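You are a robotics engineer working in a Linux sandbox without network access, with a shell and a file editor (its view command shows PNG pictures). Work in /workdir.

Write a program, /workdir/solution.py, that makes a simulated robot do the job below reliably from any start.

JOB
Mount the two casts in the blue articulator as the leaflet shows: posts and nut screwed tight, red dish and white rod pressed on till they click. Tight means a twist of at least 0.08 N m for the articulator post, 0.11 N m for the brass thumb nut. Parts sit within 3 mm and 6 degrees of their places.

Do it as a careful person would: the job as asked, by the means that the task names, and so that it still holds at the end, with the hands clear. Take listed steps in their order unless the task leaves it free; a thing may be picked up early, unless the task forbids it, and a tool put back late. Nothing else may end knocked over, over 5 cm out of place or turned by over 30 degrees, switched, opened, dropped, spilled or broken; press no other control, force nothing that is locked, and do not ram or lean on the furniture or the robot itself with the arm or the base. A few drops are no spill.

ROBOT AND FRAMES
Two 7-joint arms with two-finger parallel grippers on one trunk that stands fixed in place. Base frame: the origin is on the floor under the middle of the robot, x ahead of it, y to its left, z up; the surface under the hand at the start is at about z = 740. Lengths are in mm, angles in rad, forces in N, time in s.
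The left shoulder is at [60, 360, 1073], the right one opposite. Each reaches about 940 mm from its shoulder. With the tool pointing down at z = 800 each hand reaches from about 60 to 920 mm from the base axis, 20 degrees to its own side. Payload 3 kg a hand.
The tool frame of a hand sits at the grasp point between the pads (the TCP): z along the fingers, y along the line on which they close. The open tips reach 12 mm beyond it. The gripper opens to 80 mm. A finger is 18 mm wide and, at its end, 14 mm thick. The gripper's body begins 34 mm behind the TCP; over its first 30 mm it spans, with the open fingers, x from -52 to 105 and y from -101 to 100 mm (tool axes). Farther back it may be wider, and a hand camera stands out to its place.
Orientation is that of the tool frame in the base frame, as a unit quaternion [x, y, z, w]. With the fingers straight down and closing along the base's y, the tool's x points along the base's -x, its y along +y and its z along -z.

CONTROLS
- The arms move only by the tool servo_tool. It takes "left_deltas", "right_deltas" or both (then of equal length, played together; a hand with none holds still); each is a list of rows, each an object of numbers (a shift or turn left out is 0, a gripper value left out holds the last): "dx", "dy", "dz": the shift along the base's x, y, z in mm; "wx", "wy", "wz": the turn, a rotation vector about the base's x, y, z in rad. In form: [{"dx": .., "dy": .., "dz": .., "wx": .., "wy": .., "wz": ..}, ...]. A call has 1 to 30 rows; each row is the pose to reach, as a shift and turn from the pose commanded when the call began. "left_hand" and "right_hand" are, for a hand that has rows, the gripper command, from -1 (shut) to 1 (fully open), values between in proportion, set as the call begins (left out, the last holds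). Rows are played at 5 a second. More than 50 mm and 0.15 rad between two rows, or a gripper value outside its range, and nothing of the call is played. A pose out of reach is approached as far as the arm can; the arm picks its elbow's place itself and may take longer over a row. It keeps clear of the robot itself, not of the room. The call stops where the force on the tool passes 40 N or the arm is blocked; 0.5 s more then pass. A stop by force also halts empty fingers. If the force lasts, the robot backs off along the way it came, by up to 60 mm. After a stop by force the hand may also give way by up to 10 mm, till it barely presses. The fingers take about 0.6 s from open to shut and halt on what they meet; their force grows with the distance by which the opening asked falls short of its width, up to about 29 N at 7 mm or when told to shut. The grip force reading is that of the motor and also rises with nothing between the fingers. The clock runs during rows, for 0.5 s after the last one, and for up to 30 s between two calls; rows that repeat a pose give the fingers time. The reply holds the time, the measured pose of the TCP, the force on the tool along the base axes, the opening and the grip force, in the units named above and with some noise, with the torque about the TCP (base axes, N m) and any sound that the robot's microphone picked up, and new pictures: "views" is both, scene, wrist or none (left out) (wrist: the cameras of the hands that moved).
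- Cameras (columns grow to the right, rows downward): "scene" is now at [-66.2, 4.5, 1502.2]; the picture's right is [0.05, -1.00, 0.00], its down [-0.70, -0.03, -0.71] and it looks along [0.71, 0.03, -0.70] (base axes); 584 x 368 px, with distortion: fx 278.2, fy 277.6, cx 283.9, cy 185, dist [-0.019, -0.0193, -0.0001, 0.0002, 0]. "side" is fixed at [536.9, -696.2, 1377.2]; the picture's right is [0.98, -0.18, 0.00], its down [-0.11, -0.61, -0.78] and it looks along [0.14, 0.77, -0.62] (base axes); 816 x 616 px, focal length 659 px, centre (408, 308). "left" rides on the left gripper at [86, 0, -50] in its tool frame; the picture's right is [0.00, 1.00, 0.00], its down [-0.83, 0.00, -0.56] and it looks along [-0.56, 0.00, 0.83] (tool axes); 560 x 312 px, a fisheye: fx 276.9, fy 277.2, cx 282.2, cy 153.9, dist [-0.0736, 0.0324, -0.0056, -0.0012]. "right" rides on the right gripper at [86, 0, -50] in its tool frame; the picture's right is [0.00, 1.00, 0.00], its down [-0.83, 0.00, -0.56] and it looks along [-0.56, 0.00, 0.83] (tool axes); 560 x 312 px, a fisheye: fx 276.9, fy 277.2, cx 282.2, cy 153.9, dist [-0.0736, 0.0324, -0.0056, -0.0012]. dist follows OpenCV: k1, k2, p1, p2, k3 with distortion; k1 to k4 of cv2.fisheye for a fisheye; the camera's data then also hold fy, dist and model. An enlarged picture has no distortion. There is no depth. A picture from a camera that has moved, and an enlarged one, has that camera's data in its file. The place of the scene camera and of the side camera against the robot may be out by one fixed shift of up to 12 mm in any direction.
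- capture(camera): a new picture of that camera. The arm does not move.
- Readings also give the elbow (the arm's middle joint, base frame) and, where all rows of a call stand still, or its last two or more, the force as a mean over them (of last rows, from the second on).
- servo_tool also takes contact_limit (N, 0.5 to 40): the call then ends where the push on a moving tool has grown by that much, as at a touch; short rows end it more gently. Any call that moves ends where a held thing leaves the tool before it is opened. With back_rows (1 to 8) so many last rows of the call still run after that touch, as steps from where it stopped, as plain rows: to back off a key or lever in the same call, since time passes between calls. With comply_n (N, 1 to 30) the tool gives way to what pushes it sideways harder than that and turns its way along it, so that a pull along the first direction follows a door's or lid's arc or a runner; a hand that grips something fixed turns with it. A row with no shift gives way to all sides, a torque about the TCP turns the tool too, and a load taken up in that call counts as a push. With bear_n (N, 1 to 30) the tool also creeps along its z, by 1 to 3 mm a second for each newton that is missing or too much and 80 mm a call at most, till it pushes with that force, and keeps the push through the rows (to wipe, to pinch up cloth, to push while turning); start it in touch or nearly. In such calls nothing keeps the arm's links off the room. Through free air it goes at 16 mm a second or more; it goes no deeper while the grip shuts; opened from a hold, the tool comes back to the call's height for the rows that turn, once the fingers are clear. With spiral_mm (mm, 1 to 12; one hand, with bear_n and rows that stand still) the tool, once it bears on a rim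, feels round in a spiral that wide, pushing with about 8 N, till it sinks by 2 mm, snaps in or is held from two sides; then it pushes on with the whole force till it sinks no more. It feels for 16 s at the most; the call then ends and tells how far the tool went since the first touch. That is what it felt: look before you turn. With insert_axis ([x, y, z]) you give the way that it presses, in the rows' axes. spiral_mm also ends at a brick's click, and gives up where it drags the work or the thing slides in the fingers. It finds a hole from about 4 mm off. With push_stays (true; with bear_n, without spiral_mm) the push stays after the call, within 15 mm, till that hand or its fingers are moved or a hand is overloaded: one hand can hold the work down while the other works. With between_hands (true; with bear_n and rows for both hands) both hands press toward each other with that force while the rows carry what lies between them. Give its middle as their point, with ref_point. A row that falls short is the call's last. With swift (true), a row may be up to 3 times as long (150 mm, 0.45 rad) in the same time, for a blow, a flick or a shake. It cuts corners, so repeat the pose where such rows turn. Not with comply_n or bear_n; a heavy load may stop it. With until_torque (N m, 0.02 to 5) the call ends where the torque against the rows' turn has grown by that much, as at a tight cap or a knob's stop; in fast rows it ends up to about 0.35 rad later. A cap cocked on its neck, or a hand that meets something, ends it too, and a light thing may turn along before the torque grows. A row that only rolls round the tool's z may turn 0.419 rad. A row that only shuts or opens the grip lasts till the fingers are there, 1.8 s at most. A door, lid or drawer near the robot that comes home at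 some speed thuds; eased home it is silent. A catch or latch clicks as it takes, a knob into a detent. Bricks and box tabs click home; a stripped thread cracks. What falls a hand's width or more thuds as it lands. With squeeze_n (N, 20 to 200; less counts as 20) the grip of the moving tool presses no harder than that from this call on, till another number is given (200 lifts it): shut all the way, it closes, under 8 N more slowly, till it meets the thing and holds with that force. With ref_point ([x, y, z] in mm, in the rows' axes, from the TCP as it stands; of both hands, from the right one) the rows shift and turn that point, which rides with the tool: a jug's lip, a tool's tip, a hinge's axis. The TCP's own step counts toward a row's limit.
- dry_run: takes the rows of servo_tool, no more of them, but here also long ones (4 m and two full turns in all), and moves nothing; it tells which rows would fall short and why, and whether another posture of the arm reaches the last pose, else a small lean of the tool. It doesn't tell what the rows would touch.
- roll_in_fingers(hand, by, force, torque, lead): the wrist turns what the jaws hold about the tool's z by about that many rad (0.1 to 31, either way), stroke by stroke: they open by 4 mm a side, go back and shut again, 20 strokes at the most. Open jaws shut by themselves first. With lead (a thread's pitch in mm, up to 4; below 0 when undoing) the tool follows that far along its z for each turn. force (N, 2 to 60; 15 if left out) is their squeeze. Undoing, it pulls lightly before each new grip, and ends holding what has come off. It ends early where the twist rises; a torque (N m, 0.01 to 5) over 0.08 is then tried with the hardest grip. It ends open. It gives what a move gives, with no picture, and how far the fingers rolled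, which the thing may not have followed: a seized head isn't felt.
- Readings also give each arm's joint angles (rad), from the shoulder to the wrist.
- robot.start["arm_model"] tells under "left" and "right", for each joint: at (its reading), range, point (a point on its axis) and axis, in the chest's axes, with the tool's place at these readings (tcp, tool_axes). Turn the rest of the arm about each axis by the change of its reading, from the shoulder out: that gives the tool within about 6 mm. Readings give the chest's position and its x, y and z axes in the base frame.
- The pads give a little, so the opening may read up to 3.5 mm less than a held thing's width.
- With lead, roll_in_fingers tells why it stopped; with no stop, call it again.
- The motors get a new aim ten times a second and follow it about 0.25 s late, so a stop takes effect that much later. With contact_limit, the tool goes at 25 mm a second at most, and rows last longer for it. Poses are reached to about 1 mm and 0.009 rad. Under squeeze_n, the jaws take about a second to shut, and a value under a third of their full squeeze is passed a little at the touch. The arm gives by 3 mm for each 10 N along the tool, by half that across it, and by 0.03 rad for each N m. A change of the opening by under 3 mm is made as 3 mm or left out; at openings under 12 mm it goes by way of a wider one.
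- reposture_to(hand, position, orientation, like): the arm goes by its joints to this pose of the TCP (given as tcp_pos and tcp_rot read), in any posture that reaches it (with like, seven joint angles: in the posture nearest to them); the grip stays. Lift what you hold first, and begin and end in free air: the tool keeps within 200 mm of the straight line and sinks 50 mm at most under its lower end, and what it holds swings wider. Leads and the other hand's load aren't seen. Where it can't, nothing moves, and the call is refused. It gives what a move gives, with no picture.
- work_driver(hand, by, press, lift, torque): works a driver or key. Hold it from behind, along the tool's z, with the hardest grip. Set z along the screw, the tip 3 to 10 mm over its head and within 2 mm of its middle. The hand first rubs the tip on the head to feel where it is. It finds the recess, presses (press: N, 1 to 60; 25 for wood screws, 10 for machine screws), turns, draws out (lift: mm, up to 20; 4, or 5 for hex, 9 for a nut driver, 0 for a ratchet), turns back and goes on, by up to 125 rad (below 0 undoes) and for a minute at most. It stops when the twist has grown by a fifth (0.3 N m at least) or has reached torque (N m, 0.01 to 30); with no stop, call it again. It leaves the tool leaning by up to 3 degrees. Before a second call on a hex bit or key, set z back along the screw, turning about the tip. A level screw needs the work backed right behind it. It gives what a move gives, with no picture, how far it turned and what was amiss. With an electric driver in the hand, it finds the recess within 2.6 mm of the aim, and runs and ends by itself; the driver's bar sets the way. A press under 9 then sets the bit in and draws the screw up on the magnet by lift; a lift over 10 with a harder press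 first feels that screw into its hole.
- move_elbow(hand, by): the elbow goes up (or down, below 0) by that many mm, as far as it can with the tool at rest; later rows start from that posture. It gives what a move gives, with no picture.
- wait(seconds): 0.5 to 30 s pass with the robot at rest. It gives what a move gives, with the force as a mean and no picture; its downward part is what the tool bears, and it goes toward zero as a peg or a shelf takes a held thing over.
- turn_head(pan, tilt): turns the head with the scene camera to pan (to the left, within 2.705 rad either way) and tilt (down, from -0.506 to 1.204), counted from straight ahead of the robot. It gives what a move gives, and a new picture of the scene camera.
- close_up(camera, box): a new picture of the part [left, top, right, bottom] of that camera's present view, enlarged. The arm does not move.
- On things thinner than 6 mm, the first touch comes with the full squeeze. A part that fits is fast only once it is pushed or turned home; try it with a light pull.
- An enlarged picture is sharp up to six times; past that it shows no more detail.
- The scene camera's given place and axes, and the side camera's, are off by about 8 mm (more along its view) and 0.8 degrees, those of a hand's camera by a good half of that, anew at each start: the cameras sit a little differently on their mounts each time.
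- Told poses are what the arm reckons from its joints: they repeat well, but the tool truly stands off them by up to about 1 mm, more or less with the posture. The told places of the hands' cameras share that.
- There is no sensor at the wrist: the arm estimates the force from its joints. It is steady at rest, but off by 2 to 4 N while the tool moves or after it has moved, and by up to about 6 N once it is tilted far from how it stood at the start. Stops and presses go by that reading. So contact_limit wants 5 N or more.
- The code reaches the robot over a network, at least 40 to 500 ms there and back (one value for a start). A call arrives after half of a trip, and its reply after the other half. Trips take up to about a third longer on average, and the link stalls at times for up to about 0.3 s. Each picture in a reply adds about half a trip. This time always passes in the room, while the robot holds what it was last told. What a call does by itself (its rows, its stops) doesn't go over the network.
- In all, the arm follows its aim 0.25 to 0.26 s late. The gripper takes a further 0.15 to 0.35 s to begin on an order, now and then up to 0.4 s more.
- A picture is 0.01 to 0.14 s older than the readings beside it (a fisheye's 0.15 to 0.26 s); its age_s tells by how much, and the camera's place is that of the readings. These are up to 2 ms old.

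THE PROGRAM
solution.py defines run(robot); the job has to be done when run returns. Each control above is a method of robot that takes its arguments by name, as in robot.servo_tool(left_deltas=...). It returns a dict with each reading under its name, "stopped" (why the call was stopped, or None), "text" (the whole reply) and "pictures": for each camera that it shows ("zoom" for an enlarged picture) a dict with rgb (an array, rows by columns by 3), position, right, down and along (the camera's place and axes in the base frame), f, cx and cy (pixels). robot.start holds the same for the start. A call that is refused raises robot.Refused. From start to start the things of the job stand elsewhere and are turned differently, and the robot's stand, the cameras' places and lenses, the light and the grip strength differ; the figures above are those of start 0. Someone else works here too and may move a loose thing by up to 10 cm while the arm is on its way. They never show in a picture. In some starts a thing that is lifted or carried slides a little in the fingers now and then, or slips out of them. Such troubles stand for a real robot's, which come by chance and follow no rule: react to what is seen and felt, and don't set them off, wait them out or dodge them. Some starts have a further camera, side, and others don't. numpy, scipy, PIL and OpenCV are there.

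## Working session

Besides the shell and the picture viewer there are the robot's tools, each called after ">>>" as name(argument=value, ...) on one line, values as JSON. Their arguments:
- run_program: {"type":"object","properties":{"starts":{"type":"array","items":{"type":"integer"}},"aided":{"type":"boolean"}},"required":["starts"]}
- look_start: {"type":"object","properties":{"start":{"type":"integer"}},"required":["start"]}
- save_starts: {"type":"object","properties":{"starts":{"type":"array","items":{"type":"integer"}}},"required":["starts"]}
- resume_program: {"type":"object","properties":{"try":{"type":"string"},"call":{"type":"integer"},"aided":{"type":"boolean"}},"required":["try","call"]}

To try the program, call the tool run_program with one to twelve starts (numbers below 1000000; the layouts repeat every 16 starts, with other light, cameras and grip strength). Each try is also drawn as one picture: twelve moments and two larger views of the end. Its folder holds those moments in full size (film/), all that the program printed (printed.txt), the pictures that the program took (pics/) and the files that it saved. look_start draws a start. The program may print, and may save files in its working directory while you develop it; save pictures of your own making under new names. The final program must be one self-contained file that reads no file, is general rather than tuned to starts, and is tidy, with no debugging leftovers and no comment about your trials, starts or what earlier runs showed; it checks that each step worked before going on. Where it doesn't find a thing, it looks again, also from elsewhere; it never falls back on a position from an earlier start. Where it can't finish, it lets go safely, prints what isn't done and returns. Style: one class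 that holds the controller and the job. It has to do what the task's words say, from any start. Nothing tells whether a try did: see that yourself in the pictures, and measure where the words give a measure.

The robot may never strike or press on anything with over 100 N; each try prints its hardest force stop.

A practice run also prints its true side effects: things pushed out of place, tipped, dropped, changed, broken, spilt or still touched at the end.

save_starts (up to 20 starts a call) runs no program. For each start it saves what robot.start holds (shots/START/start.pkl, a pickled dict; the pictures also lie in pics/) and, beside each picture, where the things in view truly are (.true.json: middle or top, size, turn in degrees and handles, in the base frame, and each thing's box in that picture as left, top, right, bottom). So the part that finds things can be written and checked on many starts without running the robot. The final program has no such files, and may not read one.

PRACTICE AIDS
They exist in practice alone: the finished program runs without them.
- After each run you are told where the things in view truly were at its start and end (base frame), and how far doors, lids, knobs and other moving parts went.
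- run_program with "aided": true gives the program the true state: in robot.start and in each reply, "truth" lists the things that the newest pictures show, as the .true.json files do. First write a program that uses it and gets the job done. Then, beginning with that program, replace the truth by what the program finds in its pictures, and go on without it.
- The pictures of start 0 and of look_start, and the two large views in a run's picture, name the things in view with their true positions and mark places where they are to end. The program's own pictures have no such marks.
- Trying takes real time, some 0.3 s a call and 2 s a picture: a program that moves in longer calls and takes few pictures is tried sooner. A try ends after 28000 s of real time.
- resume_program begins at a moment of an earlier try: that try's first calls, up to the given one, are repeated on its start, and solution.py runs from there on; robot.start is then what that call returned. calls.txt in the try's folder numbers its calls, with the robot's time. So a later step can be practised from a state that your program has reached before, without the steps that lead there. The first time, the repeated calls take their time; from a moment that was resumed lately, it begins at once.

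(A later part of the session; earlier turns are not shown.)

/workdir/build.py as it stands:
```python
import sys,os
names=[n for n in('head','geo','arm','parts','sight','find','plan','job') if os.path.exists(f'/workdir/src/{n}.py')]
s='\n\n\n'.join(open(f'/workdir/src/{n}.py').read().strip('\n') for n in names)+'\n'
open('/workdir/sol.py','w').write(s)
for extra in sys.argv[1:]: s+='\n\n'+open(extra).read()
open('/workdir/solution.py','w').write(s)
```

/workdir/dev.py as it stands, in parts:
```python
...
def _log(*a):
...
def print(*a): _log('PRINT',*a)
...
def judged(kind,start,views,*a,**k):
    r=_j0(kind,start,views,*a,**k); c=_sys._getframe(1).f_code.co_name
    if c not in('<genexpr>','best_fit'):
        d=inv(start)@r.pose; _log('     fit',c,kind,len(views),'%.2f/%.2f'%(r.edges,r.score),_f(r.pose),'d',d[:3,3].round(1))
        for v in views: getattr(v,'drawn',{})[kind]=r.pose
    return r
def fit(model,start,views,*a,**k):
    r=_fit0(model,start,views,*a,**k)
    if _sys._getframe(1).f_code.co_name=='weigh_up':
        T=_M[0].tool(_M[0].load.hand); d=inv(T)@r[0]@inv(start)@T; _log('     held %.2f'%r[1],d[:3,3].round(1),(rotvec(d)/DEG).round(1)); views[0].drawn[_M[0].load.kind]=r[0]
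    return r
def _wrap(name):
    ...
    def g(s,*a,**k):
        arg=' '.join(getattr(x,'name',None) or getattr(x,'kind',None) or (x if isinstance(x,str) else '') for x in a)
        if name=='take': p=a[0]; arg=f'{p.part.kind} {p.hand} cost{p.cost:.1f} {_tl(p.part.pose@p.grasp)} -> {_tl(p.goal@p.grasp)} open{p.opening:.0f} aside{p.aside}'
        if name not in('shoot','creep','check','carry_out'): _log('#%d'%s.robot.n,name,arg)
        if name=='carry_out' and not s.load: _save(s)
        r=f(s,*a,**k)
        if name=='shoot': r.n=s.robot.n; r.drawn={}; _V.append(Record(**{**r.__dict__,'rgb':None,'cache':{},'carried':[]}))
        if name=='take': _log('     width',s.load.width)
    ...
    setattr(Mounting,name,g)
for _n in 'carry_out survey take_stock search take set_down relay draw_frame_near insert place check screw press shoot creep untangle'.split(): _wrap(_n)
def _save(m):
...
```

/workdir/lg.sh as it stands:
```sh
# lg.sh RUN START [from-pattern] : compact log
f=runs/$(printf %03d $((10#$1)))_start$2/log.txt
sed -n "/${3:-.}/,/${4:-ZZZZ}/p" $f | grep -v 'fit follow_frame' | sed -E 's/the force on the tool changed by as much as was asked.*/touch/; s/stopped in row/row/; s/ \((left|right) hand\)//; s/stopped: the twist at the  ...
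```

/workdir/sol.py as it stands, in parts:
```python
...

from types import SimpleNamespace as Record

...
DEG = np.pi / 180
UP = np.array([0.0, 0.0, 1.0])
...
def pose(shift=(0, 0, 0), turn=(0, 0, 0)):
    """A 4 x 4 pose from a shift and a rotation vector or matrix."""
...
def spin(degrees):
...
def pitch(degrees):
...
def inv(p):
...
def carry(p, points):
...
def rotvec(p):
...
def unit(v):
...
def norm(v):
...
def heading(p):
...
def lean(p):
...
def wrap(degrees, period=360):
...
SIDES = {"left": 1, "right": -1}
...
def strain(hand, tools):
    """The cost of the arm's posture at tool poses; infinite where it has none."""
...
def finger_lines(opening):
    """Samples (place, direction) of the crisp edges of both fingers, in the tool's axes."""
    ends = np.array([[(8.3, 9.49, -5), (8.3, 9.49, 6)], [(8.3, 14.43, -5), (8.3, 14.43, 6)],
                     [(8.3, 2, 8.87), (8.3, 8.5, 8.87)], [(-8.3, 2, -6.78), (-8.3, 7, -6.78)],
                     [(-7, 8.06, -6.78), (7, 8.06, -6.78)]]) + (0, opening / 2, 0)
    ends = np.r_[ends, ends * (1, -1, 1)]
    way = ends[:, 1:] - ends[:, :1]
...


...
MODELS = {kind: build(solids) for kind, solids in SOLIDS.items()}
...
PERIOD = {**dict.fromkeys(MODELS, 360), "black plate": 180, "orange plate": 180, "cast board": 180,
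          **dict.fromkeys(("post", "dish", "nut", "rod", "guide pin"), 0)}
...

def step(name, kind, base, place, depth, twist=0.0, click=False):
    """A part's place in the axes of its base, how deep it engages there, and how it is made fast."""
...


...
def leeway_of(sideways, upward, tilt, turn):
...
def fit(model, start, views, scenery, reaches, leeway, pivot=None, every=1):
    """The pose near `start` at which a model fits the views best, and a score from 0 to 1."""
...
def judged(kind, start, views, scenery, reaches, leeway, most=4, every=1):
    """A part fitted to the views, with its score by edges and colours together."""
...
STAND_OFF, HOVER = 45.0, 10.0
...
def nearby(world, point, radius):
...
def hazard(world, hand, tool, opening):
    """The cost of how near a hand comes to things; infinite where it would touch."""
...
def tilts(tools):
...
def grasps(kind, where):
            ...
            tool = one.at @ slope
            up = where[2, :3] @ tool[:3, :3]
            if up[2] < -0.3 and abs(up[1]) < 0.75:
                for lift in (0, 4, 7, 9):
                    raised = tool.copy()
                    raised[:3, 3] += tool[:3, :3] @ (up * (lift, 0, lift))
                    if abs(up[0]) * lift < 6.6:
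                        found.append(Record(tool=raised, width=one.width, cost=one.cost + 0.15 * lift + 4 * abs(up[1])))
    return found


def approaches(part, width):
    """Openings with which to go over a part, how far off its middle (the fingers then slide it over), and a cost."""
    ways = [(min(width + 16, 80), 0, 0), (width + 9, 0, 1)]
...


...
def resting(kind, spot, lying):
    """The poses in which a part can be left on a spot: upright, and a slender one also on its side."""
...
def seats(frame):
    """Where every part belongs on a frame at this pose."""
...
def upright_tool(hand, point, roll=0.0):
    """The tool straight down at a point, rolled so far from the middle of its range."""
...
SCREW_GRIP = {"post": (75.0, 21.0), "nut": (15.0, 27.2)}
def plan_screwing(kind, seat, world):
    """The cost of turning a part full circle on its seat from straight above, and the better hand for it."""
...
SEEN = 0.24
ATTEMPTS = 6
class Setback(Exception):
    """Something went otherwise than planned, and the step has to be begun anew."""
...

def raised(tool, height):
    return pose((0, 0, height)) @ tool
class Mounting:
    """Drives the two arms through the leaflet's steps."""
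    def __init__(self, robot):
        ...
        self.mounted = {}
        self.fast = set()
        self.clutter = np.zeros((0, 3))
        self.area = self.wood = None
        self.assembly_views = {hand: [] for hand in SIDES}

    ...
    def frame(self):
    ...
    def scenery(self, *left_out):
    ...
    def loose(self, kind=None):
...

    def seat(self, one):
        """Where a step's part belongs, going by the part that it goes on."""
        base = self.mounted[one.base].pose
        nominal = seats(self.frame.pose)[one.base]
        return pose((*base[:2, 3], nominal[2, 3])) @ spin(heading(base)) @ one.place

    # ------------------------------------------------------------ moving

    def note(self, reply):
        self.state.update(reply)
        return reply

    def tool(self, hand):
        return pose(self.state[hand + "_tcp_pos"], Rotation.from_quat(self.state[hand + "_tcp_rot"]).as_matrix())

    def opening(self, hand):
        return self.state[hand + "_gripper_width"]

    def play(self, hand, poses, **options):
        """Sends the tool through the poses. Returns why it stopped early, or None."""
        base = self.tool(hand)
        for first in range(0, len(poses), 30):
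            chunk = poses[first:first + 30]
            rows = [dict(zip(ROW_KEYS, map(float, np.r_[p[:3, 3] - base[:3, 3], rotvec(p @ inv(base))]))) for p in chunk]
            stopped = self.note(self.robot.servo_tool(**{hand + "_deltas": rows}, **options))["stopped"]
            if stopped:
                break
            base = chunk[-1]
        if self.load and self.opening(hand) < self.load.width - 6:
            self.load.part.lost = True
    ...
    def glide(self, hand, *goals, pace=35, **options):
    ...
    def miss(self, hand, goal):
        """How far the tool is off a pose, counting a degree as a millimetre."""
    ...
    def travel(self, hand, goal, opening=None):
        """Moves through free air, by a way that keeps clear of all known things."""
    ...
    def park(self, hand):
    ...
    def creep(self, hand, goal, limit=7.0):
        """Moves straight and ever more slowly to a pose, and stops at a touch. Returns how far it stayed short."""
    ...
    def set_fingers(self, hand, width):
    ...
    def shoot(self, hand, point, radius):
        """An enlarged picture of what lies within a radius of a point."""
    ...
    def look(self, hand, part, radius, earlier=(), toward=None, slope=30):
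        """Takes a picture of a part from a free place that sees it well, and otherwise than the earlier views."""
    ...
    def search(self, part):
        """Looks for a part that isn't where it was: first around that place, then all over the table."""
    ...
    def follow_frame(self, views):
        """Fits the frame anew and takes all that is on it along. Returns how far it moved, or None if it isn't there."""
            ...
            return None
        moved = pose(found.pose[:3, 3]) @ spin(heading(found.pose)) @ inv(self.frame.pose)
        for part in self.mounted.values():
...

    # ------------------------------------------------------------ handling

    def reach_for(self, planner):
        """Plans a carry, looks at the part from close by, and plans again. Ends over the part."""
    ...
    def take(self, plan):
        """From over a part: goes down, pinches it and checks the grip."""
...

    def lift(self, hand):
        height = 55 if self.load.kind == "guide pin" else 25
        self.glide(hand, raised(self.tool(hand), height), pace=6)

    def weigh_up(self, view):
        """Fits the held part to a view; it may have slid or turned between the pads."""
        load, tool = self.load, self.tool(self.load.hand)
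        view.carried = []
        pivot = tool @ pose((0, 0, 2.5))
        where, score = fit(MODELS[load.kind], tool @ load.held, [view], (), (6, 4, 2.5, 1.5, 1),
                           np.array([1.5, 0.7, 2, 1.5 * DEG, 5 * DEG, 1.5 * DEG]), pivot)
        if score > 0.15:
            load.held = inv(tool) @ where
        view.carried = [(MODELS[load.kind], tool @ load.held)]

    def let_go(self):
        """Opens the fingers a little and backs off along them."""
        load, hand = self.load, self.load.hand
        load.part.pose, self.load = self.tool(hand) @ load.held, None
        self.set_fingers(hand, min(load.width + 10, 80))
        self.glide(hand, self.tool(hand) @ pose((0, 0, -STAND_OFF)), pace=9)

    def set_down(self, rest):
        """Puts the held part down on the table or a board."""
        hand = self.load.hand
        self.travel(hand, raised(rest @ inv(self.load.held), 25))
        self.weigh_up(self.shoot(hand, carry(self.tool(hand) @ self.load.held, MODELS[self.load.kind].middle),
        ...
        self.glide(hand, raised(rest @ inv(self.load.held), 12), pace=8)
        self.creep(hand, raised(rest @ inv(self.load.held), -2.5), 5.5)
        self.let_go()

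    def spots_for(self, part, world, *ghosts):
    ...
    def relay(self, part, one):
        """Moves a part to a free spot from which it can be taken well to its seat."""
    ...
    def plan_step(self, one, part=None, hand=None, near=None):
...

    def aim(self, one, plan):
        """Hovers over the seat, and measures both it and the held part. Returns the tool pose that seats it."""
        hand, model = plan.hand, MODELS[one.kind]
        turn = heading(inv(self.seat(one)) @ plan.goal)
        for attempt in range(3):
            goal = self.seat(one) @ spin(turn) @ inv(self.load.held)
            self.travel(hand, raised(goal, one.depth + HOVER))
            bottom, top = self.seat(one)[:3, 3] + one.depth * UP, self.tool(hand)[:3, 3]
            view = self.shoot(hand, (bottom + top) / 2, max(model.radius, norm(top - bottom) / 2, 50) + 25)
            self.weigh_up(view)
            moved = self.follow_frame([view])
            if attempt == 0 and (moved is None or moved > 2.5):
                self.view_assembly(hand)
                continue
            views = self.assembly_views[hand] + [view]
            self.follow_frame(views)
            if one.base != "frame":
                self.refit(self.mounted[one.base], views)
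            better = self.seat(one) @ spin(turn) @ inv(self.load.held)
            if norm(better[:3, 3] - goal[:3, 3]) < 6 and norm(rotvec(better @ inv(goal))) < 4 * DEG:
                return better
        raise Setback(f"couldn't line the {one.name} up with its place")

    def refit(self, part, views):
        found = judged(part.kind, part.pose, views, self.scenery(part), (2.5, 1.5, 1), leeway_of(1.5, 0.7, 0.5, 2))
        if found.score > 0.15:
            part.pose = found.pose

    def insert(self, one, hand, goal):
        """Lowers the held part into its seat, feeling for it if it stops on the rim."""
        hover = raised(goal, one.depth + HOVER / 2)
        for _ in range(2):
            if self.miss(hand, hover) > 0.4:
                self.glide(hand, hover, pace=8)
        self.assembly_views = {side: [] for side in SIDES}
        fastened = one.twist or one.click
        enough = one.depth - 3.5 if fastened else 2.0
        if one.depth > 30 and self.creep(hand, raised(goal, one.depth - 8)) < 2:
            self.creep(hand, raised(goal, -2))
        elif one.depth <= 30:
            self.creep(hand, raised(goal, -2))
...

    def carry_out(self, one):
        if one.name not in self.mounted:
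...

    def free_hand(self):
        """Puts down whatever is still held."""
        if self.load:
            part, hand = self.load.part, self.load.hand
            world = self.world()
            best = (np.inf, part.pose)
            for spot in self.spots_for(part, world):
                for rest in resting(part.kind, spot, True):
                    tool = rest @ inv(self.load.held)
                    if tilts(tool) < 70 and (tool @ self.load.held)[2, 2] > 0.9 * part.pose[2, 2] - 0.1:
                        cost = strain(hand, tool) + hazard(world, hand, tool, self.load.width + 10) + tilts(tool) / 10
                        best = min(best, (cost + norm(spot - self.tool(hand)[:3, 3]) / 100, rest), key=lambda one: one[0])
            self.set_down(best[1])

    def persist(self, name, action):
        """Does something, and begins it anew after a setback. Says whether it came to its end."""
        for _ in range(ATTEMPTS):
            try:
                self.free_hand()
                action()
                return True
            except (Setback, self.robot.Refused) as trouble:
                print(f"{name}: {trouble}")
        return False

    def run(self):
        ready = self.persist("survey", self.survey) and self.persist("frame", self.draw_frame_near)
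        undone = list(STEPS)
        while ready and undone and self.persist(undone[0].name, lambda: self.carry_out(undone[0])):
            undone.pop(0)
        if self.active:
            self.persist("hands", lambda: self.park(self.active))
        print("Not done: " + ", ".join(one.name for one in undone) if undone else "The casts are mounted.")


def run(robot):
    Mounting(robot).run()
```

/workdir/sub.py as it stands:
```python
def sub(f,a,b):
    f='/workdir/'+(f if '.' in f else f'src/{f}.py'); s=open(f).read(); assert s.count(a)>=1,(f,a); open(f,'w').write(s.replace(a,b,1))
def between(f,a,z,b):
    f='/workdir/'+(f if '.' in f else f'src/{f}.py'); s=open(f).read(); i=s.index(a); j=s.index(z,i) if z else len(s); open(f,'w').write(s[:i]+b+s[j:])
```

```bash
cd /workdir && python - <<'E'
from sub import *
between('arm','''    ends = np.array([[(8.3, 9.49, -5)''','''    ends = np.r_[ends, ends''','''    ends = np.array([[(9.15, 9.49, -4.35), (9.15, 9.49, 6.65)], [(9.15, 14.43, -4.35), (9.15, 14.43, 6.65)],
                     [(9.15, 2, 9.52), (9.15, 8.5, 9.52)], [(-7.45, 2, -6.13), (-7.45, 7, -6.13)],
                     [(-6, 8.06, -6.13), (8, 8.06, -6.13)]]) + (0, opening / 2, 0)
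''')
between('parts','def step(',None,'''def step(name, kind, base, place, depth, proud=2.5, twist=0.0, click=False):
    """A part's place in the axes of its base, how deep it goes on there, how far it may stand proud
    once it has engaged, and how it is made fast."""
    return Record(name=name, kind=kind, base=base, place=pose(place), depth=depth, proud=proud, twist=twist, click=click)


STEPS = [
    step("left post", "post", "frame", (70, 55, 18), 12.5, 8.5, twist=0.13),
    step("right post", "post", "frame", (70, -55, 18), 12.5, 8.5, twist=0.13),
    step("black plate", "black plate", "frame", (6, 0, 18), 7.5),
    step("red dish", "dish", "frame", (-68, 0, 18), 8, 4.5, click=True),
    step("lower cast", "lower cast", "black plate", (0, 0, 8), 5),
    step("bite record", "bite record", "lower cast", (0, 0, 39.3), 4),
    step("upper cast", "upper cast", "bite record", (0, 0, 6.2), 4),
    step("orange plate", "orange plate", "upper cast", (0, 0, 38), 5.5),
    step("bow", "bow", "orange plate", (0, 0, 1.3), 22),
    step("nut", "nut", "bow", (0, 0, 22), 11, 8.8, twist=0.17),
    step("white rod", "rod", "bow", (48, 0, 22), 10, 6, click=True),
    step("guide pin", "guide pin", "bow", (-74, 0, -82.8), 116.8, 108),
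]
STEP_NAMED = {one.name: one for one in STEPS}
''')
between('plan','''            up = where[2, :3] @ tool[:3, :3]''','''def approaches(''','''            up = where[2, :3] @ tool[:3, :3]
            if up[2] < -0.3 and abs(up[1]) < 0.75:
                ways = [up] + ([tool[2, :3], unit(up + tool[2, :3])] if 15 < lean(where) < 80 else [])
                for shift in [np.zeros(3)] + [way * (lift, 0, lift) for way in ways for lift in (4, 7, 9)]:
                    if abs(shift[0]) < 6.6:
                        shifted = tool.copy()
                        shifted[:3, 3] += tool[:3, :3] @ shift
                        found.append(Record(tool=shifted, width=one.width, cost=one.cost + 0.15 * norm(shift) + 4 * abs(up[1])))
    return found


''')
J='job'
sub(J,'''        self.fast = set()
''','''        self.fast = set()
        self.clicked = False
        self.setbacks = Counter()
''')
sub('head','from types import','from collections import Counter\nfrom types import')
between(J,'    def seat(self, one):','    # ----','''    def seat(self, one):
        """Where a step's part belongs, going by the part that it goes on. One that settles by itself
        is drawn halfway toward the frame's line, so that the stack stays straight."""
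        nominal = seats(self.frame.pose)[one.base]
        off = inv(nominal) @ self.mounted[one.base].pose
        share = 0.5 if one.depth < 6 else 1.0
        return nominal @ pose((*share * off[:2, 3], 0)) @ spin(share * heading(off)) @ one.place

    def shift(self, part, where):
        """Gives a mounted part a new pose, and takes along all that is on it."""
        moved, part.pose = where @ inv(part.pose), where
        for name, other in self.mounted.items():
            if name != "frame" and STEP_NAMED[name].base == part.step:
                self.shift(other, moved @ other.pose)

    def unmount(self, one):
        """Takes a step for undone, and all that build on it."""
        self.mounted.pop(one.name).step = None
        self.fast.discard(one.name)
        for other in STEPS:
            if other.base == one.name and other.name in self.mounted:
                self.mounted[other.name].lost = True
                self.unmount(other)

    def undone(self):
        return [one for one in STEPS if one.name not in (self.fast if one.twist or one.click else self.mounted)]

''')
sub(J,'''        self.state.update(reply)
''','''        self.state.update(reply)
        self.clicked |= any(line.startswith("heard") and "snap" in line for line in reply["text"].splitlines())
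''')
sub(J,'''        if self.load and self.opening(hand) < self.load.width - 6:''','''        if self.load and (self.opening(hand) < self.load.width - 6 or "left the tool" in (stopped or "")):''')
between(J,'''        moved = pose(found.pose[:3, 3]) @ spin(heading(found.pose))''','''    # ------------------------------------------------------------ handling''','''        ends = [(-70, 0, 0), (70, 0, 0)]
        before = carry(self.frame.pose, ends)
        self.shift(self.frame, pose(found.pose[:3, 3]) @ spin(heading(found.pose)))
        return np.linalg.norm(carry(self.frame.pose, ends) - before, axis=1).max()

    def refit(self, part, views):
        """Fits a mounted part anew, close to where it was. Says whether it was seen there."""
        found = judged(part.kind, part.pose, views, self.scenery(part), (3, 2, 1.5, 1), leeway_of(1.5, 0.7, 0.5, 2))
        if found.score > 0.15:
            self.shift(part, found.pose)
        return found.score > 0.15

    def view_assembly(self, hand, part, views=(), count=2):
        """Fresh views of a mounted part, to which the frame is fitted."""
        views = list(views)
        while len(views) < count:
            views.append(self.look(hand, part, 110, views, slope=45))
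        if self.follow_frame(views) is None:
            if count < 4:
                return self.view_assembly(hand, self.frame, views, 4)
            self.find_frame_again()
        self.assembly_views[hand] = views
        return views

    def find_frame_again(self):
        before = self.frame.pose
        try:
            self.search(self.frame)
        finally:
            found, self.frame.pose, self.frame.lost = self.frame.pose, before, False
        self.shift(self.frame, found)
        raise Setback("the frame has moved")

''')
between(J,'    def lift(self, hand):','    def let_go(','''    def lift(self, hand):
        """Draws the held part off its peg or out of its holder."""
        where = self.load.part.pose
        way = (where[:3, 2] if lean(where) < 8 else UP) * headroom(self.load.kind)
        self.glide(hand, pose(way) @ self.tool(hand), pace=7)

    def weigh_up(self, view):
        """Fits the held part to a view; it may have slid or turned between the pads."""
        load, tool = self.load, self.tool(self.load.hand)
        model, pivot = MODELS[load.kind], tool @ pose((0, 0, 2.5))
        view.carried = []
        where, score = fit(model, tool @ load.held, [view], (), (2.5, 1.5, 1), np.r_[1, 0.7, 1, DEG, DEG, DEG], pivot)
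        for turn in (0, 14, -14, 28, -28):
            if turn == 0 or score < 0.3:
                slid, better = fit(model, pivot @ pitch(turn) @ inv(pivot) @ tool @ load.held, [view], (),
                                   (9, 6, 4, 2.5, 1.5, 1), np.r_[4, 0.7, 4, 1.5 * DEG, 8 * DEG, 2 * DEG], pivot)
                if better > 1.12 * score + 0.02:
                    where, score = slid, better
        if score > 0.15:
            load.held = inv(tool) @ where
        view.carried = [(model, tool @ load.held)]

''')
sub(J,'''def raised(tool, height):''','''def headroom(kind):
    return 55 if kind == "guide pin" else 32


def raised(tool, height):''')
between(J,'''        self.travel(hand, raised(rest @ inv(self.load.held), 25))''','''        self.creep(hand, raised(rest @''','''        model, height = MODELS[self.load.kind], headroom(self.load.kind)
        self.travel(hand, raised(rest @ inv(self.load.held), height))
        self.weigh_up(self.shoot(hand, carry(self.tool(hand) @ self.load.held, model.middle), model.radius + 15))
        self.glide(hand, raised(rest @ inv(self.load.held), height - 6), pace=8)
''')
sub(J,'''        self.let_go()
        self.view_assembly(plan.hand)''','''        self.let_go()
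        self.view_assembly(plan.hand, self.frame)''')
between(J,'''    def aim(self, one, plan):''','''    def carry_out(''','''    def aim(self, one, plan):
        """Hovers over the seat, and measures both it and the held part. Returns the tool pose that seats it."""
        hand, model, base = plan.hand, MODELS[one.kind], self.mounted[one.base]
        turn = spin(heading(inv(self.seat(one)) @ plan.goal))
        for attempt in range(3):
            goal = self.seat(one) @ turn @ inv(self.load.held)
            self.travel(hand, raised(goal, one.depth + HOVER))
            bottom, top = self.seat(one)[:3, 3] + one.depth * UP, self.tool(hand)[:3, 3]
            view = self.shoot(hand, (bottom + top) / 2, max(model.radius, norm(top - bottom) / 2, 50) + 25)
            self.weigh_up(view)
            moved = self.follow_frame([view])
            if attempt == 0 and (moved or 0) > 3:
                self.view_assembly(hand, base)
                continue
            views = self.assembly_views[hand] + [view]
            self.follow_frame(views)
            if base is not self.frame:
                self.refit(base, views)
            better = self.seat(one) @ turn @ inv(self.load.held)
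            if norm(better[:3, 3] - goal[:3, 3]) < 6 and norm(rotvec(better @ inv(goal))) < 4 * DEG:
                return better
            if not np.isfinite(strain(hand, better) + hazard(self.world(), hand, raised(better, 1), self.load.width + 9)):
                raise Setback(f"the {one.name} has turned too far in the fingers")
        raise Setback(f"couldn't line the {one.name} up with its place")

    def insert(self, one, hand, goal):
        """Lowers the held part into its seat, feeling for it if it stops on the rim. Says whether it has engaged."""
        def height():
            return self.tool(hand)[2, 3] - goal[2, 3]
        hover = raised(goal, one.depth + HOVER / 2)
        for _ in range(2):
            if self.miss(hand, hover) > 0.4:
                self.glide(hand, hover, pace=8)
        self.assembly_views = {side: [] for side in SIDES}
        first = max(one.proud - 20, 0) - 2
        self.creep(hand, raised(goal, first), 6)
        for _ in range(2):
            if height() > one.proud:
                self.play(hand, [self.tool(hand)] * 3, bear_n=8, spiral_mm=3.5, insert_axis=[0, 0, -1])
                self.creep(hand, raised(self.tool(hand), min(first - height(), -1)), 5.5)
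        if 0 < first and height() <= one.proud:
            self.creep(hand, raised(self.tool(hand), -1 - height()), 5.5)
        return height() <= one.proud

    def push(self, hand, depth, force):
        """Presses straight down till it holds firm."""
        start = self.tool(hand)
        self.play(hand, [raised(start, -z) for z in np.linspace(0, depth + force / 3, 21)[1:]], contact_limit=force)
        self.glide(hand, raised(self.tool(hand), 3), pace=2)

    def place(self, one):
        """Takes a step's part and puts it on its seat."""
        for part in self.loose(one.kind):
            if part.lost:
                self.search(part)
        plan = self.plan_step(one)
        if not plan and any(self.relay(part, one) for part in self.loose(one.kind)):
            plan = self.plan_step(one)
        if plan and not self.assembly_views[plan.hand]:
            if one.base == "frame":
                self.view_assembly(plan.hand, self.frame)
            else:
                self.check(STEP_NAMED[one.base], plan.hand)
        plan = self.reach_for(lambda part=None, hand=None, near=None: plan if near is None else self.plan_step(one, part, hand, near))
        self.take(plan)
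        self.lift(plan.hand)
        self.clicked = False
        for _ in range(3):
            goal = self.aim(one, plan)
            if self.insert(one, plan.hand, goal) or one.depth < 6:
                break
            self.glide(plan.hand, raised(goal, one.depth + HOVER), pace=6)
            self.view_assembly(plan.hand, self.mounted[one.base])
        else:
            raise Setback(f"the {one.name} didn't go on")
        if one.click and not self.clicked:
            self.push(plan.hand, self.tool(plan.hand)[2, 3] - goal[2, 3], 29)
        if one.click and self.clicked:
            self.fast.add(one.name)
        self.let_go()
        if one.depth > 30:
            plan.part.pose = self.seat(one)
        plan.part.step, self.mounted[one.name] = one.name, plan.part
        self.check(one, plan.hand, [self.shoot(plan.hand, carry(plan.part.pose, MODELS[one.kind].middle), 110)])

    def check(self, one, hand, views=()):
        """Looks whether a step's part sits in its place, and again if in doubt. Returns how high over it."""
        part, middle = self.mounted[one.name], MODELS[one.kind].middle * UP
        highest = one.proud if (one.twist or one.click) and one.name not in self.fast else 2.8
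        for count in (2, 4):
            views = self.view_assembly(hand, part, views, count)
            if one.base == "bow":
                self.refit(self.mounted["bow"], views)
            found = max((judged(part.kind, start, views, self.scenery(part), (5, 3, 2, 1.5), leeway_of(4, 3, 4, 6))
                         for start in (part.pose, self.seat(one))), key=lambda fitted: fitted.score)
            off = inv(self.seat(one)) @ found.pose
            askew = wrap(heading(off), PERIOD[one.kind]) if PERIOD[one.kind] else 0
            if (found.score > 0.15 and norm((carry(off, middle) - middle)[:2]) < 2.9 and off[2, 3] < highest
                    and lean(off) < 5.5 and abs(askew) < 5):
                part.pose = found.pose @ spin(askew - heading(off))
                return off[2, 3]
        part.pose, part.lost = found.pose, found.score < SEEN
        self.unmount(one)
        raise Setback(f"the {one.name} doesn't sit in its place")

    def screw(self, one):
        """Turns a step's part down from straight above till it is tight."""
        part = self.mounted[one.name]
        hand = plan_screwing(one.kind, self.seat(one), self.world(part))[1]
        if not self.assembly_views[hand]:
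            self.check(one, hand)
        height, width = SCREW_GRIP[one.kind]
        seat = self.seat(one)[:3, 3]
        middle = carry(part.pose, MODELS[one.kind].middle)
        tool = upright_tool(hand, np.r_[(seat + middle)[:2] / 2, seat[2] + height + np.clip(part.pose[2, 3] - seat[2], 0, 6)])
        self.travel(hand, raised(tool, STAND_OFF), width + 12)
        self.assembly_views = {side: [] for side in SIDES}
        tight = 0
        if self.creep(hand, tool) < 3:
            if self.miss(hand, tool) > 0.5:
                self.glide(hand, tool)
            for _ in range(7):
                reply = self.note(self.robot.roll_in_fingers(hand=hand, by=25, force=20, torque=one.twist, lead=1))
                tight += "rose to the torque" in reply["text"]
                if tight == 2 or reply["stopped"] and "rose to the torque" not in reply["text"]:
                    break
        self.set_fingers(hand, width + 12)
        self.glide(hand, raised(self.tool(hand), STAND_OFF), pace=9)
        if self.check(one, hand) > 2.5 or tight < 2:
            raise Setback(f"the {one.name} isn't tight")
        self.fast.add(one.name)

    def press(self, one):
        """Presses a step's part home with the tips of the shut fingers."""
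        part = self.mounted[one.name]
        top = carry(part.pose, (0, 0, MODELS[one.kind].high[2])) + 12 * UP
        world = nearby(self.world(part), top, 200)
        _, hand, roll = min((float(strain(hand, upright_tool(hand, top, roll))) + hazard(world, hand, upright_tool(hand, top, roll), 0),
                             hand, roll) for hand in SIDES for roll in range(-120, 121, 30))
        tool = upright_tool(hand, top, roll)
        self.travel(hand, raised(tool, 20), 0)
        self.assembly_views = {side: [] for side in SIDES}
        self.clicked = False
        for force in (24, 32):
            if not self.clicked:
                self.creep(hand, raised(tool, -7))
                self.push(hand, max(part.pose[2, 3] - self.seat(one)[2, 3], 0), force)
                self.glide(hand, raised(tool, 6), pace=4)
        self.glide(hand, raised(tool, STAND_OFF), pace=9)
        if self.check(one, hand) > 1.2 and not self.clicked:
            raise Setback(f"the {one.name} hasn't clicked")
        self.fast.add(one.name)

''')
between(J,'''    def free_hand(self):''',None,'''    def free_hand(self):
        """Puts down whatever is still held: upright on a free spot, or back where it was."""
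        if self.load:
            part, hand, world = self.load.part, self.load.hand, self.world()
            rests = [rest for spot in self.spots_for(part, world) for rest in resting(part.kind, spot, False)]
            def cost(rest):
                tool = rest @ inv(self.load.held)
                return (strain(hand, tool) + hazard(world, hand, tool, self.load.width + 10) + tilts(tool) / 10
                        + lean(rest) / 5 + norm(tool[:3, 3] - self.tool(hand)[:3, 3]) / 100)
            self.set_down(min([part.pose] + rests, key=cost))

    def attempt(self, name, action):
        """Tries to do something. Says whether it came to its end."""
        try:
            self.free_hand()
            action()
            return True
        except (Setback, self.robot.Refused) as trouble:
            print(f"{name}: {trouble}")
            self.setbacks[name] += 1
            self.assembly_views = {side: [] for side in SIDES}
            return False

    def persist(self, name, action):
        return any(self.attempt(name, action) for _ in range(ATTEMPTS))

    def run(self):
        if self.persist("survey", self.survey) and self.persist("frame", self.draw_frame_near):
            while self.undone() and self.setbacks[self.undone()[0].name] < ATTEMPTS:
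                one = self.undone()[0]
                self.attempt(one.name, lambda: self.carry_out(one))
        self.persist("hands", lambda: self.active and self.park(self.active))
        print("Not done: " + ", ".join(one.name for one in self.undone()) if self.undone() else "The casts are mounted.")


def run(robot):
    Mounting(robot).run()
''')
sub('dev.py',"if _sys._getframe(1).f_code.co_name=='weigh_up':","if 0:")
sub('dev.py',"        r=f(s,*a,**k)\n","        h0=s.load.held if name=='weigh_up' else None\n        r=f(s,*a,**k)\n        if name=='weigh_up': d=s.load.held@inv(h0); _log('     held',d[:3,3].round(1),(rotvec(d)/DEG).round(1)); a[0].drawn[s.load.kind]=s.tool(s.load.hand)@s.load.held\n")
sub('dev.py',"'carry_out survey","'weigh_up carry_out survey")
sub('dev.py',"'check','carry_out')","'check','carry_out','weigh_up')")
sub('dev.py',"if c not in('<genexpr>','best_fit'):","if c=='<genexpr>': c=_sys._getframe(2).f_code.co_name\n    if c!='best_fit':")
E
python build.py dev.py && python -m pyflakes sol.py 2>&1 | head; python -c "import sol"; grep -n "heard" runs/015_start9/log.txt | head -3 | cut -c1-200
```

```text
python3.13: No module named pyflakes
89:   504    #161 servo {'contact_limit': 29} [584.6  32.5 773.8] F [-8.  2. 23.] w 30.4 | heard: snap
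224:  1031    #320 servo {'contact_limit': 29} [707.   38.9 909. ] F [-4. -2. 25.] w 13.2 | heard: snap
251:  1140    #353 servo {} [630.2 -90.6 942.9] F [-1.  1. -0.] w 15.6 | heard: thud
```

>>> run_program(starts=[0,1,6,11])

```text
start 0: the program ran to its end; ended at 1070 s after 359 calls; force stops 0; side effects: none; picture: runs/016_start0/film.png
truly, at the start (base frame, mm): blue articulator frame middle [750.0, 30.0, 755.0], turned -90.0 degrees; black mounting plate middle [671.0, 166.0, 754.0], turned -87.0 degrees; yellow lower cast middle [668.0, 253.0, 769.0], turned -87.0 degrees; purple bite record middle [638.0, 355.0, 753.0], turned 88.0 degrees; green upper cast middle [763.0, 350.0, 769.0], turned -87.0 degrees; orange mounting plate middle [765.0, 254.0, 765.0], turned -87.0 degrees; blue articulator bow middle [691.0, -272.0, 765.0], turned 81.0 degrees; guide pin middle [749.0, -152.0, 819.0], turned -89.0 degrees; articulator post middle [721.0, -103.0, 800.0], turned -89.0 degrees; articulator post middle [783.0, -102.0, 800.0], turned -89.0 degrees; red guide dish middle [769.0, 170.0, 754.0], turned -87.0 degrees; brass thumb nut middle [661.0, -104.0, 755.0], turned -89.0 degrees; white rest rod middle [666.0, -141.0, 755.0], turned -60.0 degrees; address label middle [659.0, -430.0, 815.0], turned -90.0 degrees; wooden parts board middle [722.0, -203.0, 765.0], turned -89.0 degrees; label feeder middle [691.0, -430.0, 777.0], turned -90.0 degrees
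truly, at the end (base frame, mm): blue articulator frame middle [652.0, 31.0, 755.0], turned -91.0 degrees; black mounting plate middle [658.0, 31.0, 764.0], turned -91.0 degrees; yellow lower cast middle [656.0, 31.0, 787.0], turned -91.0 degrees; purple bite record middle [648.0, 31.0, 810.0], turned -91.0 degrees; green upper cast middle [656.0, 31.0, 833.0], turned -93.0 degrees; orange mounting plate middle [659.0, 31.0, 867.0], turned -93.0 degrees; blue articulator bow middle [653.0, 31.0, 868.0], turned -91.0 degrees; guide pin middle [584.0, 33.0, 839.0], turned -91.0 degrees; articulator post middle [722.0, 85.0, 811.0], turned -27.0 degrees; articulator post middle [721.0, -25.0, 811.0], turned -86.0 degrees; red guide dish middle [584.0, 32.0, 764.0], turned -118.0 degrees; brass thumb nut middle [659.0, 31.0, 880.0], turned -121.0 degrees; white rest rod middle [706.0, 30.0, 895.0], turned 81.0 degrees; address label middle [659.0, -430.0, 815.0], turned -90.0 degrees; folded teal t-shirt middle [694.0, 532.0, 792.0], turned -90.0 degrees; folded teal t-shirt middle [695.0, 533.0, 771.0], turned -89.0 degrees
  1070 PRINT The casts are mounted.

start 1: the program ran to its end; ended at 1169 s after 394 calls; force stops 1, the hardest at 44 N; side effects: none; picture: runs/016_start1/film.png
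truly, at the start (base frame, mm): blue articulator frame middle [800.0, 130.0, 755.0], turned -90.0 degrees; black mounting plate middle [702.0, 273.0, 754.0], turned -90.0 degrees; yellow lower cast middle [702.0, 360.0, 769.0], turned -90.0 degrees; purple bite record middle [682.0, 448.0, 753.0], turned 154.0 degrees; green upper cast middle [802.0, 453.0, 769.0], turned -90.0 degrees; orange mounting plate middle [800.0, 357.0, 765.0], turned -90.0 degrees; blue articulator bow middle [750.0, -160.0, 765.0], turned -90.0 degrees; guide pin middle [778.0, -53.0, 819.0], turned -90.0 degrees; articulator post middle [750.0, -5.0, 800.0], turned -90.0 degrees; articulator post middle [812.0, -5.0, 800.0], turned -90.0 degrees; red guide dish middle [800.0, 273.0, 754.0], turned -90.0 degrees; brass thumb nut middle [705.0, 21.0, 755.0], turned 47.0 degrees; white rest rod middle [679.0, -48.0, 755.0], turned -126.0 degrees; address label middle [709.0, -330.0, 815.0], turned -90.0 degrees; wooden parts board middle [750.0, -105.0, 765.0], turned -90.0 degrees; label feeder middle [741.0, -330.0, 777.0], turned -90.0 degrees
truly, at the end (base frame, mm): blue articulator frame middle [686.0, 128.0, 755.0], turned -90.0 degrees; black mounting plate middle [692.0, 128.0, 764.0], turned -91.0 degrees; yellow lower cast middle [689.0, 129.0, 787.0], turned -91.0 degrees; purple bite record middle [681.0, 129.0, 810.0], turned -92.0 degrees; green upper cast middle [689.0, 128.0, 833.0], turned -93.0 degrees; orange mounting plate middle [692.0, 128.0, 867.0], turned -92.0 degrees; blue articulator bow middle [687.0, 128.0, 868.0], turned -90.0 degrees; guide pin middle [618.0, 128.0, 839.0], turned -88.0 degrees; articulator post middle [757.0, 182.0, 811.0], turned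 -87.0 degrees; articulator post middle [756.0, 72.0, 810.0], turned -90.0 degrees; red guide dish middle [618.0, 128.0, 764.0], turned -91.0 degrees; brass thumb nut middle [692.0, 128.0, 880.0], turned -41.0 degrees; white rest rod middle [740.0, 128.0, 895.0], turned -129.0 degrees; folded teal t-shirt middle [744.0, 632.0, 792.0], turned -90.0 degrees; address label middle [709.0, -330.0, 815.0], turned -90.0 degrees; folded teal t-shirt middle [745.0, 633.0, 771.0], turned -89.0 degrees
  1168 PRINT The casts are mounted.

start 6: the program ran to its end; ended at 488 s after 139 calls; force stops 0; side effects: none; picture: runs/016_start6/film.png
truly, at the start (base frame, mm): blue articulator frame middle [750.0, 80.0, 755.0], turned -90.0 degrees; black mounting plate middle [652.0, 223.0, 754.0], turned -90.0 degrees; yellow lower cast middle [652.0, 310.0, 769.0], turned -90.0 degrees; purple bite record middle [649.0, 403.0, 753.0], turned -90.0 degrees; green upper cast middle [752.0, 403.0, 769.0], turned -90.0 degrees; orange mounting plate middle [750.0, 307.0, 765.0], turned -90.0 degrees; blue articulator bow middle [692.0, -198.0, 765.0], turned -94.0 degrees; guide pin middle [726.0, -93.0, 819.0], turned -94.0 degrees; articulator post middle [701.0, -43.0, 800.0], turned -94.0 degrees; articulator post middle [763.0, -47.0, 800.0], turned -94.0 degrees; red guide dish middle [815.0, 371.0, 746.0], turned -104.0 degrees; brass thumb nut middle [616.0, -60.0, 755.0], turned -117.0 degrees; white rest rod middle [684.0, -88.0, 755.0], turned -139.0 degrees; address label middle [659.0, -380.0, 815.0], turned -90.0 degrees; wooden parts board middle [695.0, -143.0, 765.0], turned -94.0 degrees; label feeder middle [691.0, -380.0, 777.0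], turned -90.0 degrees
truly, at the end (base frame, mm): blue articulator frame middle [701.0, 80.0, 755.0], turned -90.0 degrees; black mounting plate middle [757.0, 76.0, 765.0], turned -96.0 degrees; yellow lower cast middle [652.0, 310.0, 769.0], turned -90.0 degrees; purple bite record middle [649.0, 403.0, 753.0], turned -90.0 degrees; green upper cast middle [752.0, 403.0, 769.0], turned -90.0 degrees; orange mounting plate middle [750.0, 307.0, 765.0], turned -90.0 degrees; blue articulator bow middle [692.0, -198.0, 765.0], turned -94.0 degrees; guide pin middle [726.0, -93.0, 819.0], turned -94.0 degrees; articulator post middle [771.0, 135.0, 811.0], turned -91.0 degrees; articulator post middle [771.0, 25.0, 810.0], turned -94.0 degrees; red guide dish middle [815.0, 371.0, 746.0], turned -104.0 degrees; brass thumb nut middle [616.0, -60.0, 755.0], turned -117.0 degrees; white rest rod middle [684.0, -88.0, 755.0], turned -139.0 degrees; folded teal t-shirt middle [694.0, 582.0, 792.0], turned -90.0 degrees; address label middle [659.0, -380.0, 815.0], turned -90.0 degrees; folded teal t-shirt middle [695.0, 583.0, 771.0], turned -89.0 degrees
   488 PRINT Not done: black plate, red dish, lower cast, bi

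start 11: the program ran to its end; ended at 1251 s after 406 calls; force stops 1, the hardest at 40 N; side effects: none; picture: runs/016_start11/film.png
truly, at the start (base frame, mm): blue articulator frame middle [750.0, 130.0, 755.0], turned -90.0 degrees; black mounting plate middle [675.0, 270.0, 754.0], turned -92.0 degrees; yellow lower cast middle [678.0, 357.0, 769.0], turned -92.0 degrees; purple bite record middle [663.0, 453.0, 753.0], turned 99.0 degrees; green upper cast middle [782.0, 446.0, 769.0], turned -92.0 degrees; orange mounting plate middle [776.0, 350.0, 765.0], turned -92.0 degrees; blue articulator bow middle [700.0, -160.0, 765.0], turned -90.0 degrees; guide pin middle [728.0, -53.0, 819.0], turned -90.0 degrees; articulator post middle [700.0, -5.0, 800.0], turned -90.0 degrees; articulator post middle [762.0, -5.0, 800.0], turned -90.0 degrees; red guide dish middle [773.0, 266.0, 754.0], turned -92.0 degrees; brass thumb nut middle [650.0, 4.0, 755.0], turned 103.0 degrees; white rest rod middle [645.0, -70.0, 770.0], turned -90.0 degrees; address label middle [659.0, -330.0, 815.0], turned -90.0 degrees; wooden parts board middle [700.0, -105.0, 765.0], turned -90.0 degrees; label feeder middle [691.0, -330.0, 777.0], turned -90.0 degrees
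truly, at the end (base frame, mm): blue articulator frame middle [687.0, 133.0, 755.0], turned -91.0 degrees; black mounting plate middle [693.0, 132.0, 764.0], turned 90.0 degrees; yellow lower cast middle [690.0, 132.0, 787.0], turned -89.0 degrees; purple bite record middle [683.0, 132.0, 810.0], turned -91.0 degrees; green upper cast middle [691.0, 132.0, 833.0], turned -92.0 degrees; orange mounting plate middle [694.0, 133.0, 867.0], turned -92.0 degrees; blue articulator bow middle [688.0, 133.0, 868.0], turned -90.0 degrees; guide pin middle [619.0, 133.0, 839.0], turned -87.0 degrees; articulator post middle [758.0, 186.0, 811.0], turned -29.0 degrees; articulator post middle [756.0, 76.0, 811.0], turned -89.0 degrees; red guide dish middle [619.0, 134.0, 764.0], turned -93.0 degrees; brass thumb nut middle [694.0, 133.0, 880.0], turned 130.0 degrees; white rest rod middle [741.0, 132.0, 895.0], turned -91.0 degrees; folded teal t-shirt middle [694.0, 632.0, 792.0], turned -90.0 degrees; folded teal t-shirt middle [695.0, 633.0, 771.0], turned -89.0 degrees; address label middle [659.0, -330.0, 815.0], turned -90.0 degrees
  1250 PRINT The casts are mounted.
```

```bash
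cd /workdir; cat > sm.sh <<'E'
# sm.sh RUN START.. : only the unusual lines
r=$1; shift
for s in "$@"; do echo "== $s"; ./lg.sh $r $s | awk '/ held /{x=$0; gsub(/[][]/," ",x); split(x,a," "); if (a[3]^2+a[4]^2+a[5]^2>5 || a[6]^2+a[7]^2+a[8]^2>6) print p" |"$0; next} / take /{p=$4" "$5} /PRINT|bear_n|relay|search|thud|limit at|blocked|left the tool|hand_over|Error|insert False|crack|untangle| press /' | sed -E "s/\{'bear_n.*-1\]\}/SPIRAL/; s/the (left|right) tool went since the first touch//; s/\(the readings.*//" | cut -c1-150 | uniq -f2 | head -${N:-30}; done
E
chmod +x sm.sh; ./sm.sh 16 0 1 11; ./lg.sh 16 6 'place black' | cut -c1-170 | head -24
```

```text
== 0
 155 #81 servo SPIRAL [722.6 86.4 838.9] F [ 0. -0. 0.] w 18.9 | : [-0.7, -0.2, 0.0] / row 3: it sank and bears again
 1070 PRINT The casts are mounted.
== 1
 292 #103 servo {} [753.5 77.4 862.1] F [-2. 3. -4.] w 13.6 | row 2: the force on the tool passed its limit at 44 N 
 293 #103 untangle left
 297 PRINT right post: the left arm didn't get there (row 2: the force on the tool passed its limit at 44 N 
black plate | 485 #156 servo {} [691.9 128.9 822.9] F [-1. -0. 0.] w 28.6 | heard: thud / row 17: the held thing left the tool
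 489 PRINT black plate: the black plate slipped out of the fingers
 489 #156 search black plate
 636 PRINT bite record: the bite record isn't where it was
 636 #226 search bite record
 1168 PRINT The casts are mounted.
== 11
black plate | 439 #130 servo {} [698.1 131.7 841.8] F [ 0. 1. -1.] w 0.0 | row 12: the held thing left the tool
 442 PRINT black plate: the black plate slipped out of the fingers
 442 #130 search black plate
 509 #156 servo SPIRAL [693.3 133.4 777.4] F [1. 2. 8.] w 51.1 | : [-4.9, 2.9, -0.3]
 528 #158 servo SPIRAL [691.8 132.3 777.4] F [-0. 1. 1.] w 51.1 | : [-0.6, -0.7, 0.0] / row 3: it sank and bears again
 536 insert False [-4.7 1.4 5.2]
black plate | 545 #165 servo {} [691.8 132. 855.4] F [0. 2. 1.] w 0.0 | row 23: the held thing left the tool
 551 PRINT black plate: the black plate slipped out of the fingers
 551 #165 search black plate
 598 #190 servo {'left_hand': 0.5349999999999999} [691.7 132.7 772. ] F [-1. 0. -1.] w 52.5 | row 1: the force on the tool passed its limit at 40 N 
 830 PRINT bow: the bow isn't where it was
 830 #297 search bow
 1250 PRINT The casts are mounted.
 428 #121 place black plate
 437 fit measure black plate 2 0.52/0.48 (651.2 222.2 747.5|y179.9 l0.3) d [ 0.2 -0.1 -0.5]
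 437 fit measure black plate 1 0.58/0.52 (651.4 222.1 747.6|y180.0 l0.2) d [-0.2 0.1 0.1]
 437 #125 take black plate left cost4.2 (651.2 222.2 762.0|y-90 t0.0) -> (706.4 79.4 770.8|y-90 t0.0) open68 aside0
 443 creep short 0.1 (652.0 222.6 762.1|y-90 t0.1)
 445 width 51.0
 447 #130 servo {} [707.2 78.9 798.1] F [ 0. -1. 1.] w 18.1 | row 15: the held thing left the tool
 451 PRINT black plate: the black plate slipped out of the fingers
 451 #130 place black plate
 451 #130 search black plate
 470 #137 relay black plate black plate
 470 PRINT black plate: found no way to take it
 470 #137 place black plate
 470 #137 relay black plate black plate
 470 PRINT black plate: found no way to take it
 470 #137 place black plate
 470 #137 relay black plate black plate
 470 PRINT black plate: found no way to take it
 470 #137 place black plate
 470 #137 relay black plate black plate
 470 PRINT black plate: found no way to take it
 470 #137 place black plate
 470 #137 relay black plate black plate
 470 PRINT black plate: found no way to take it
```

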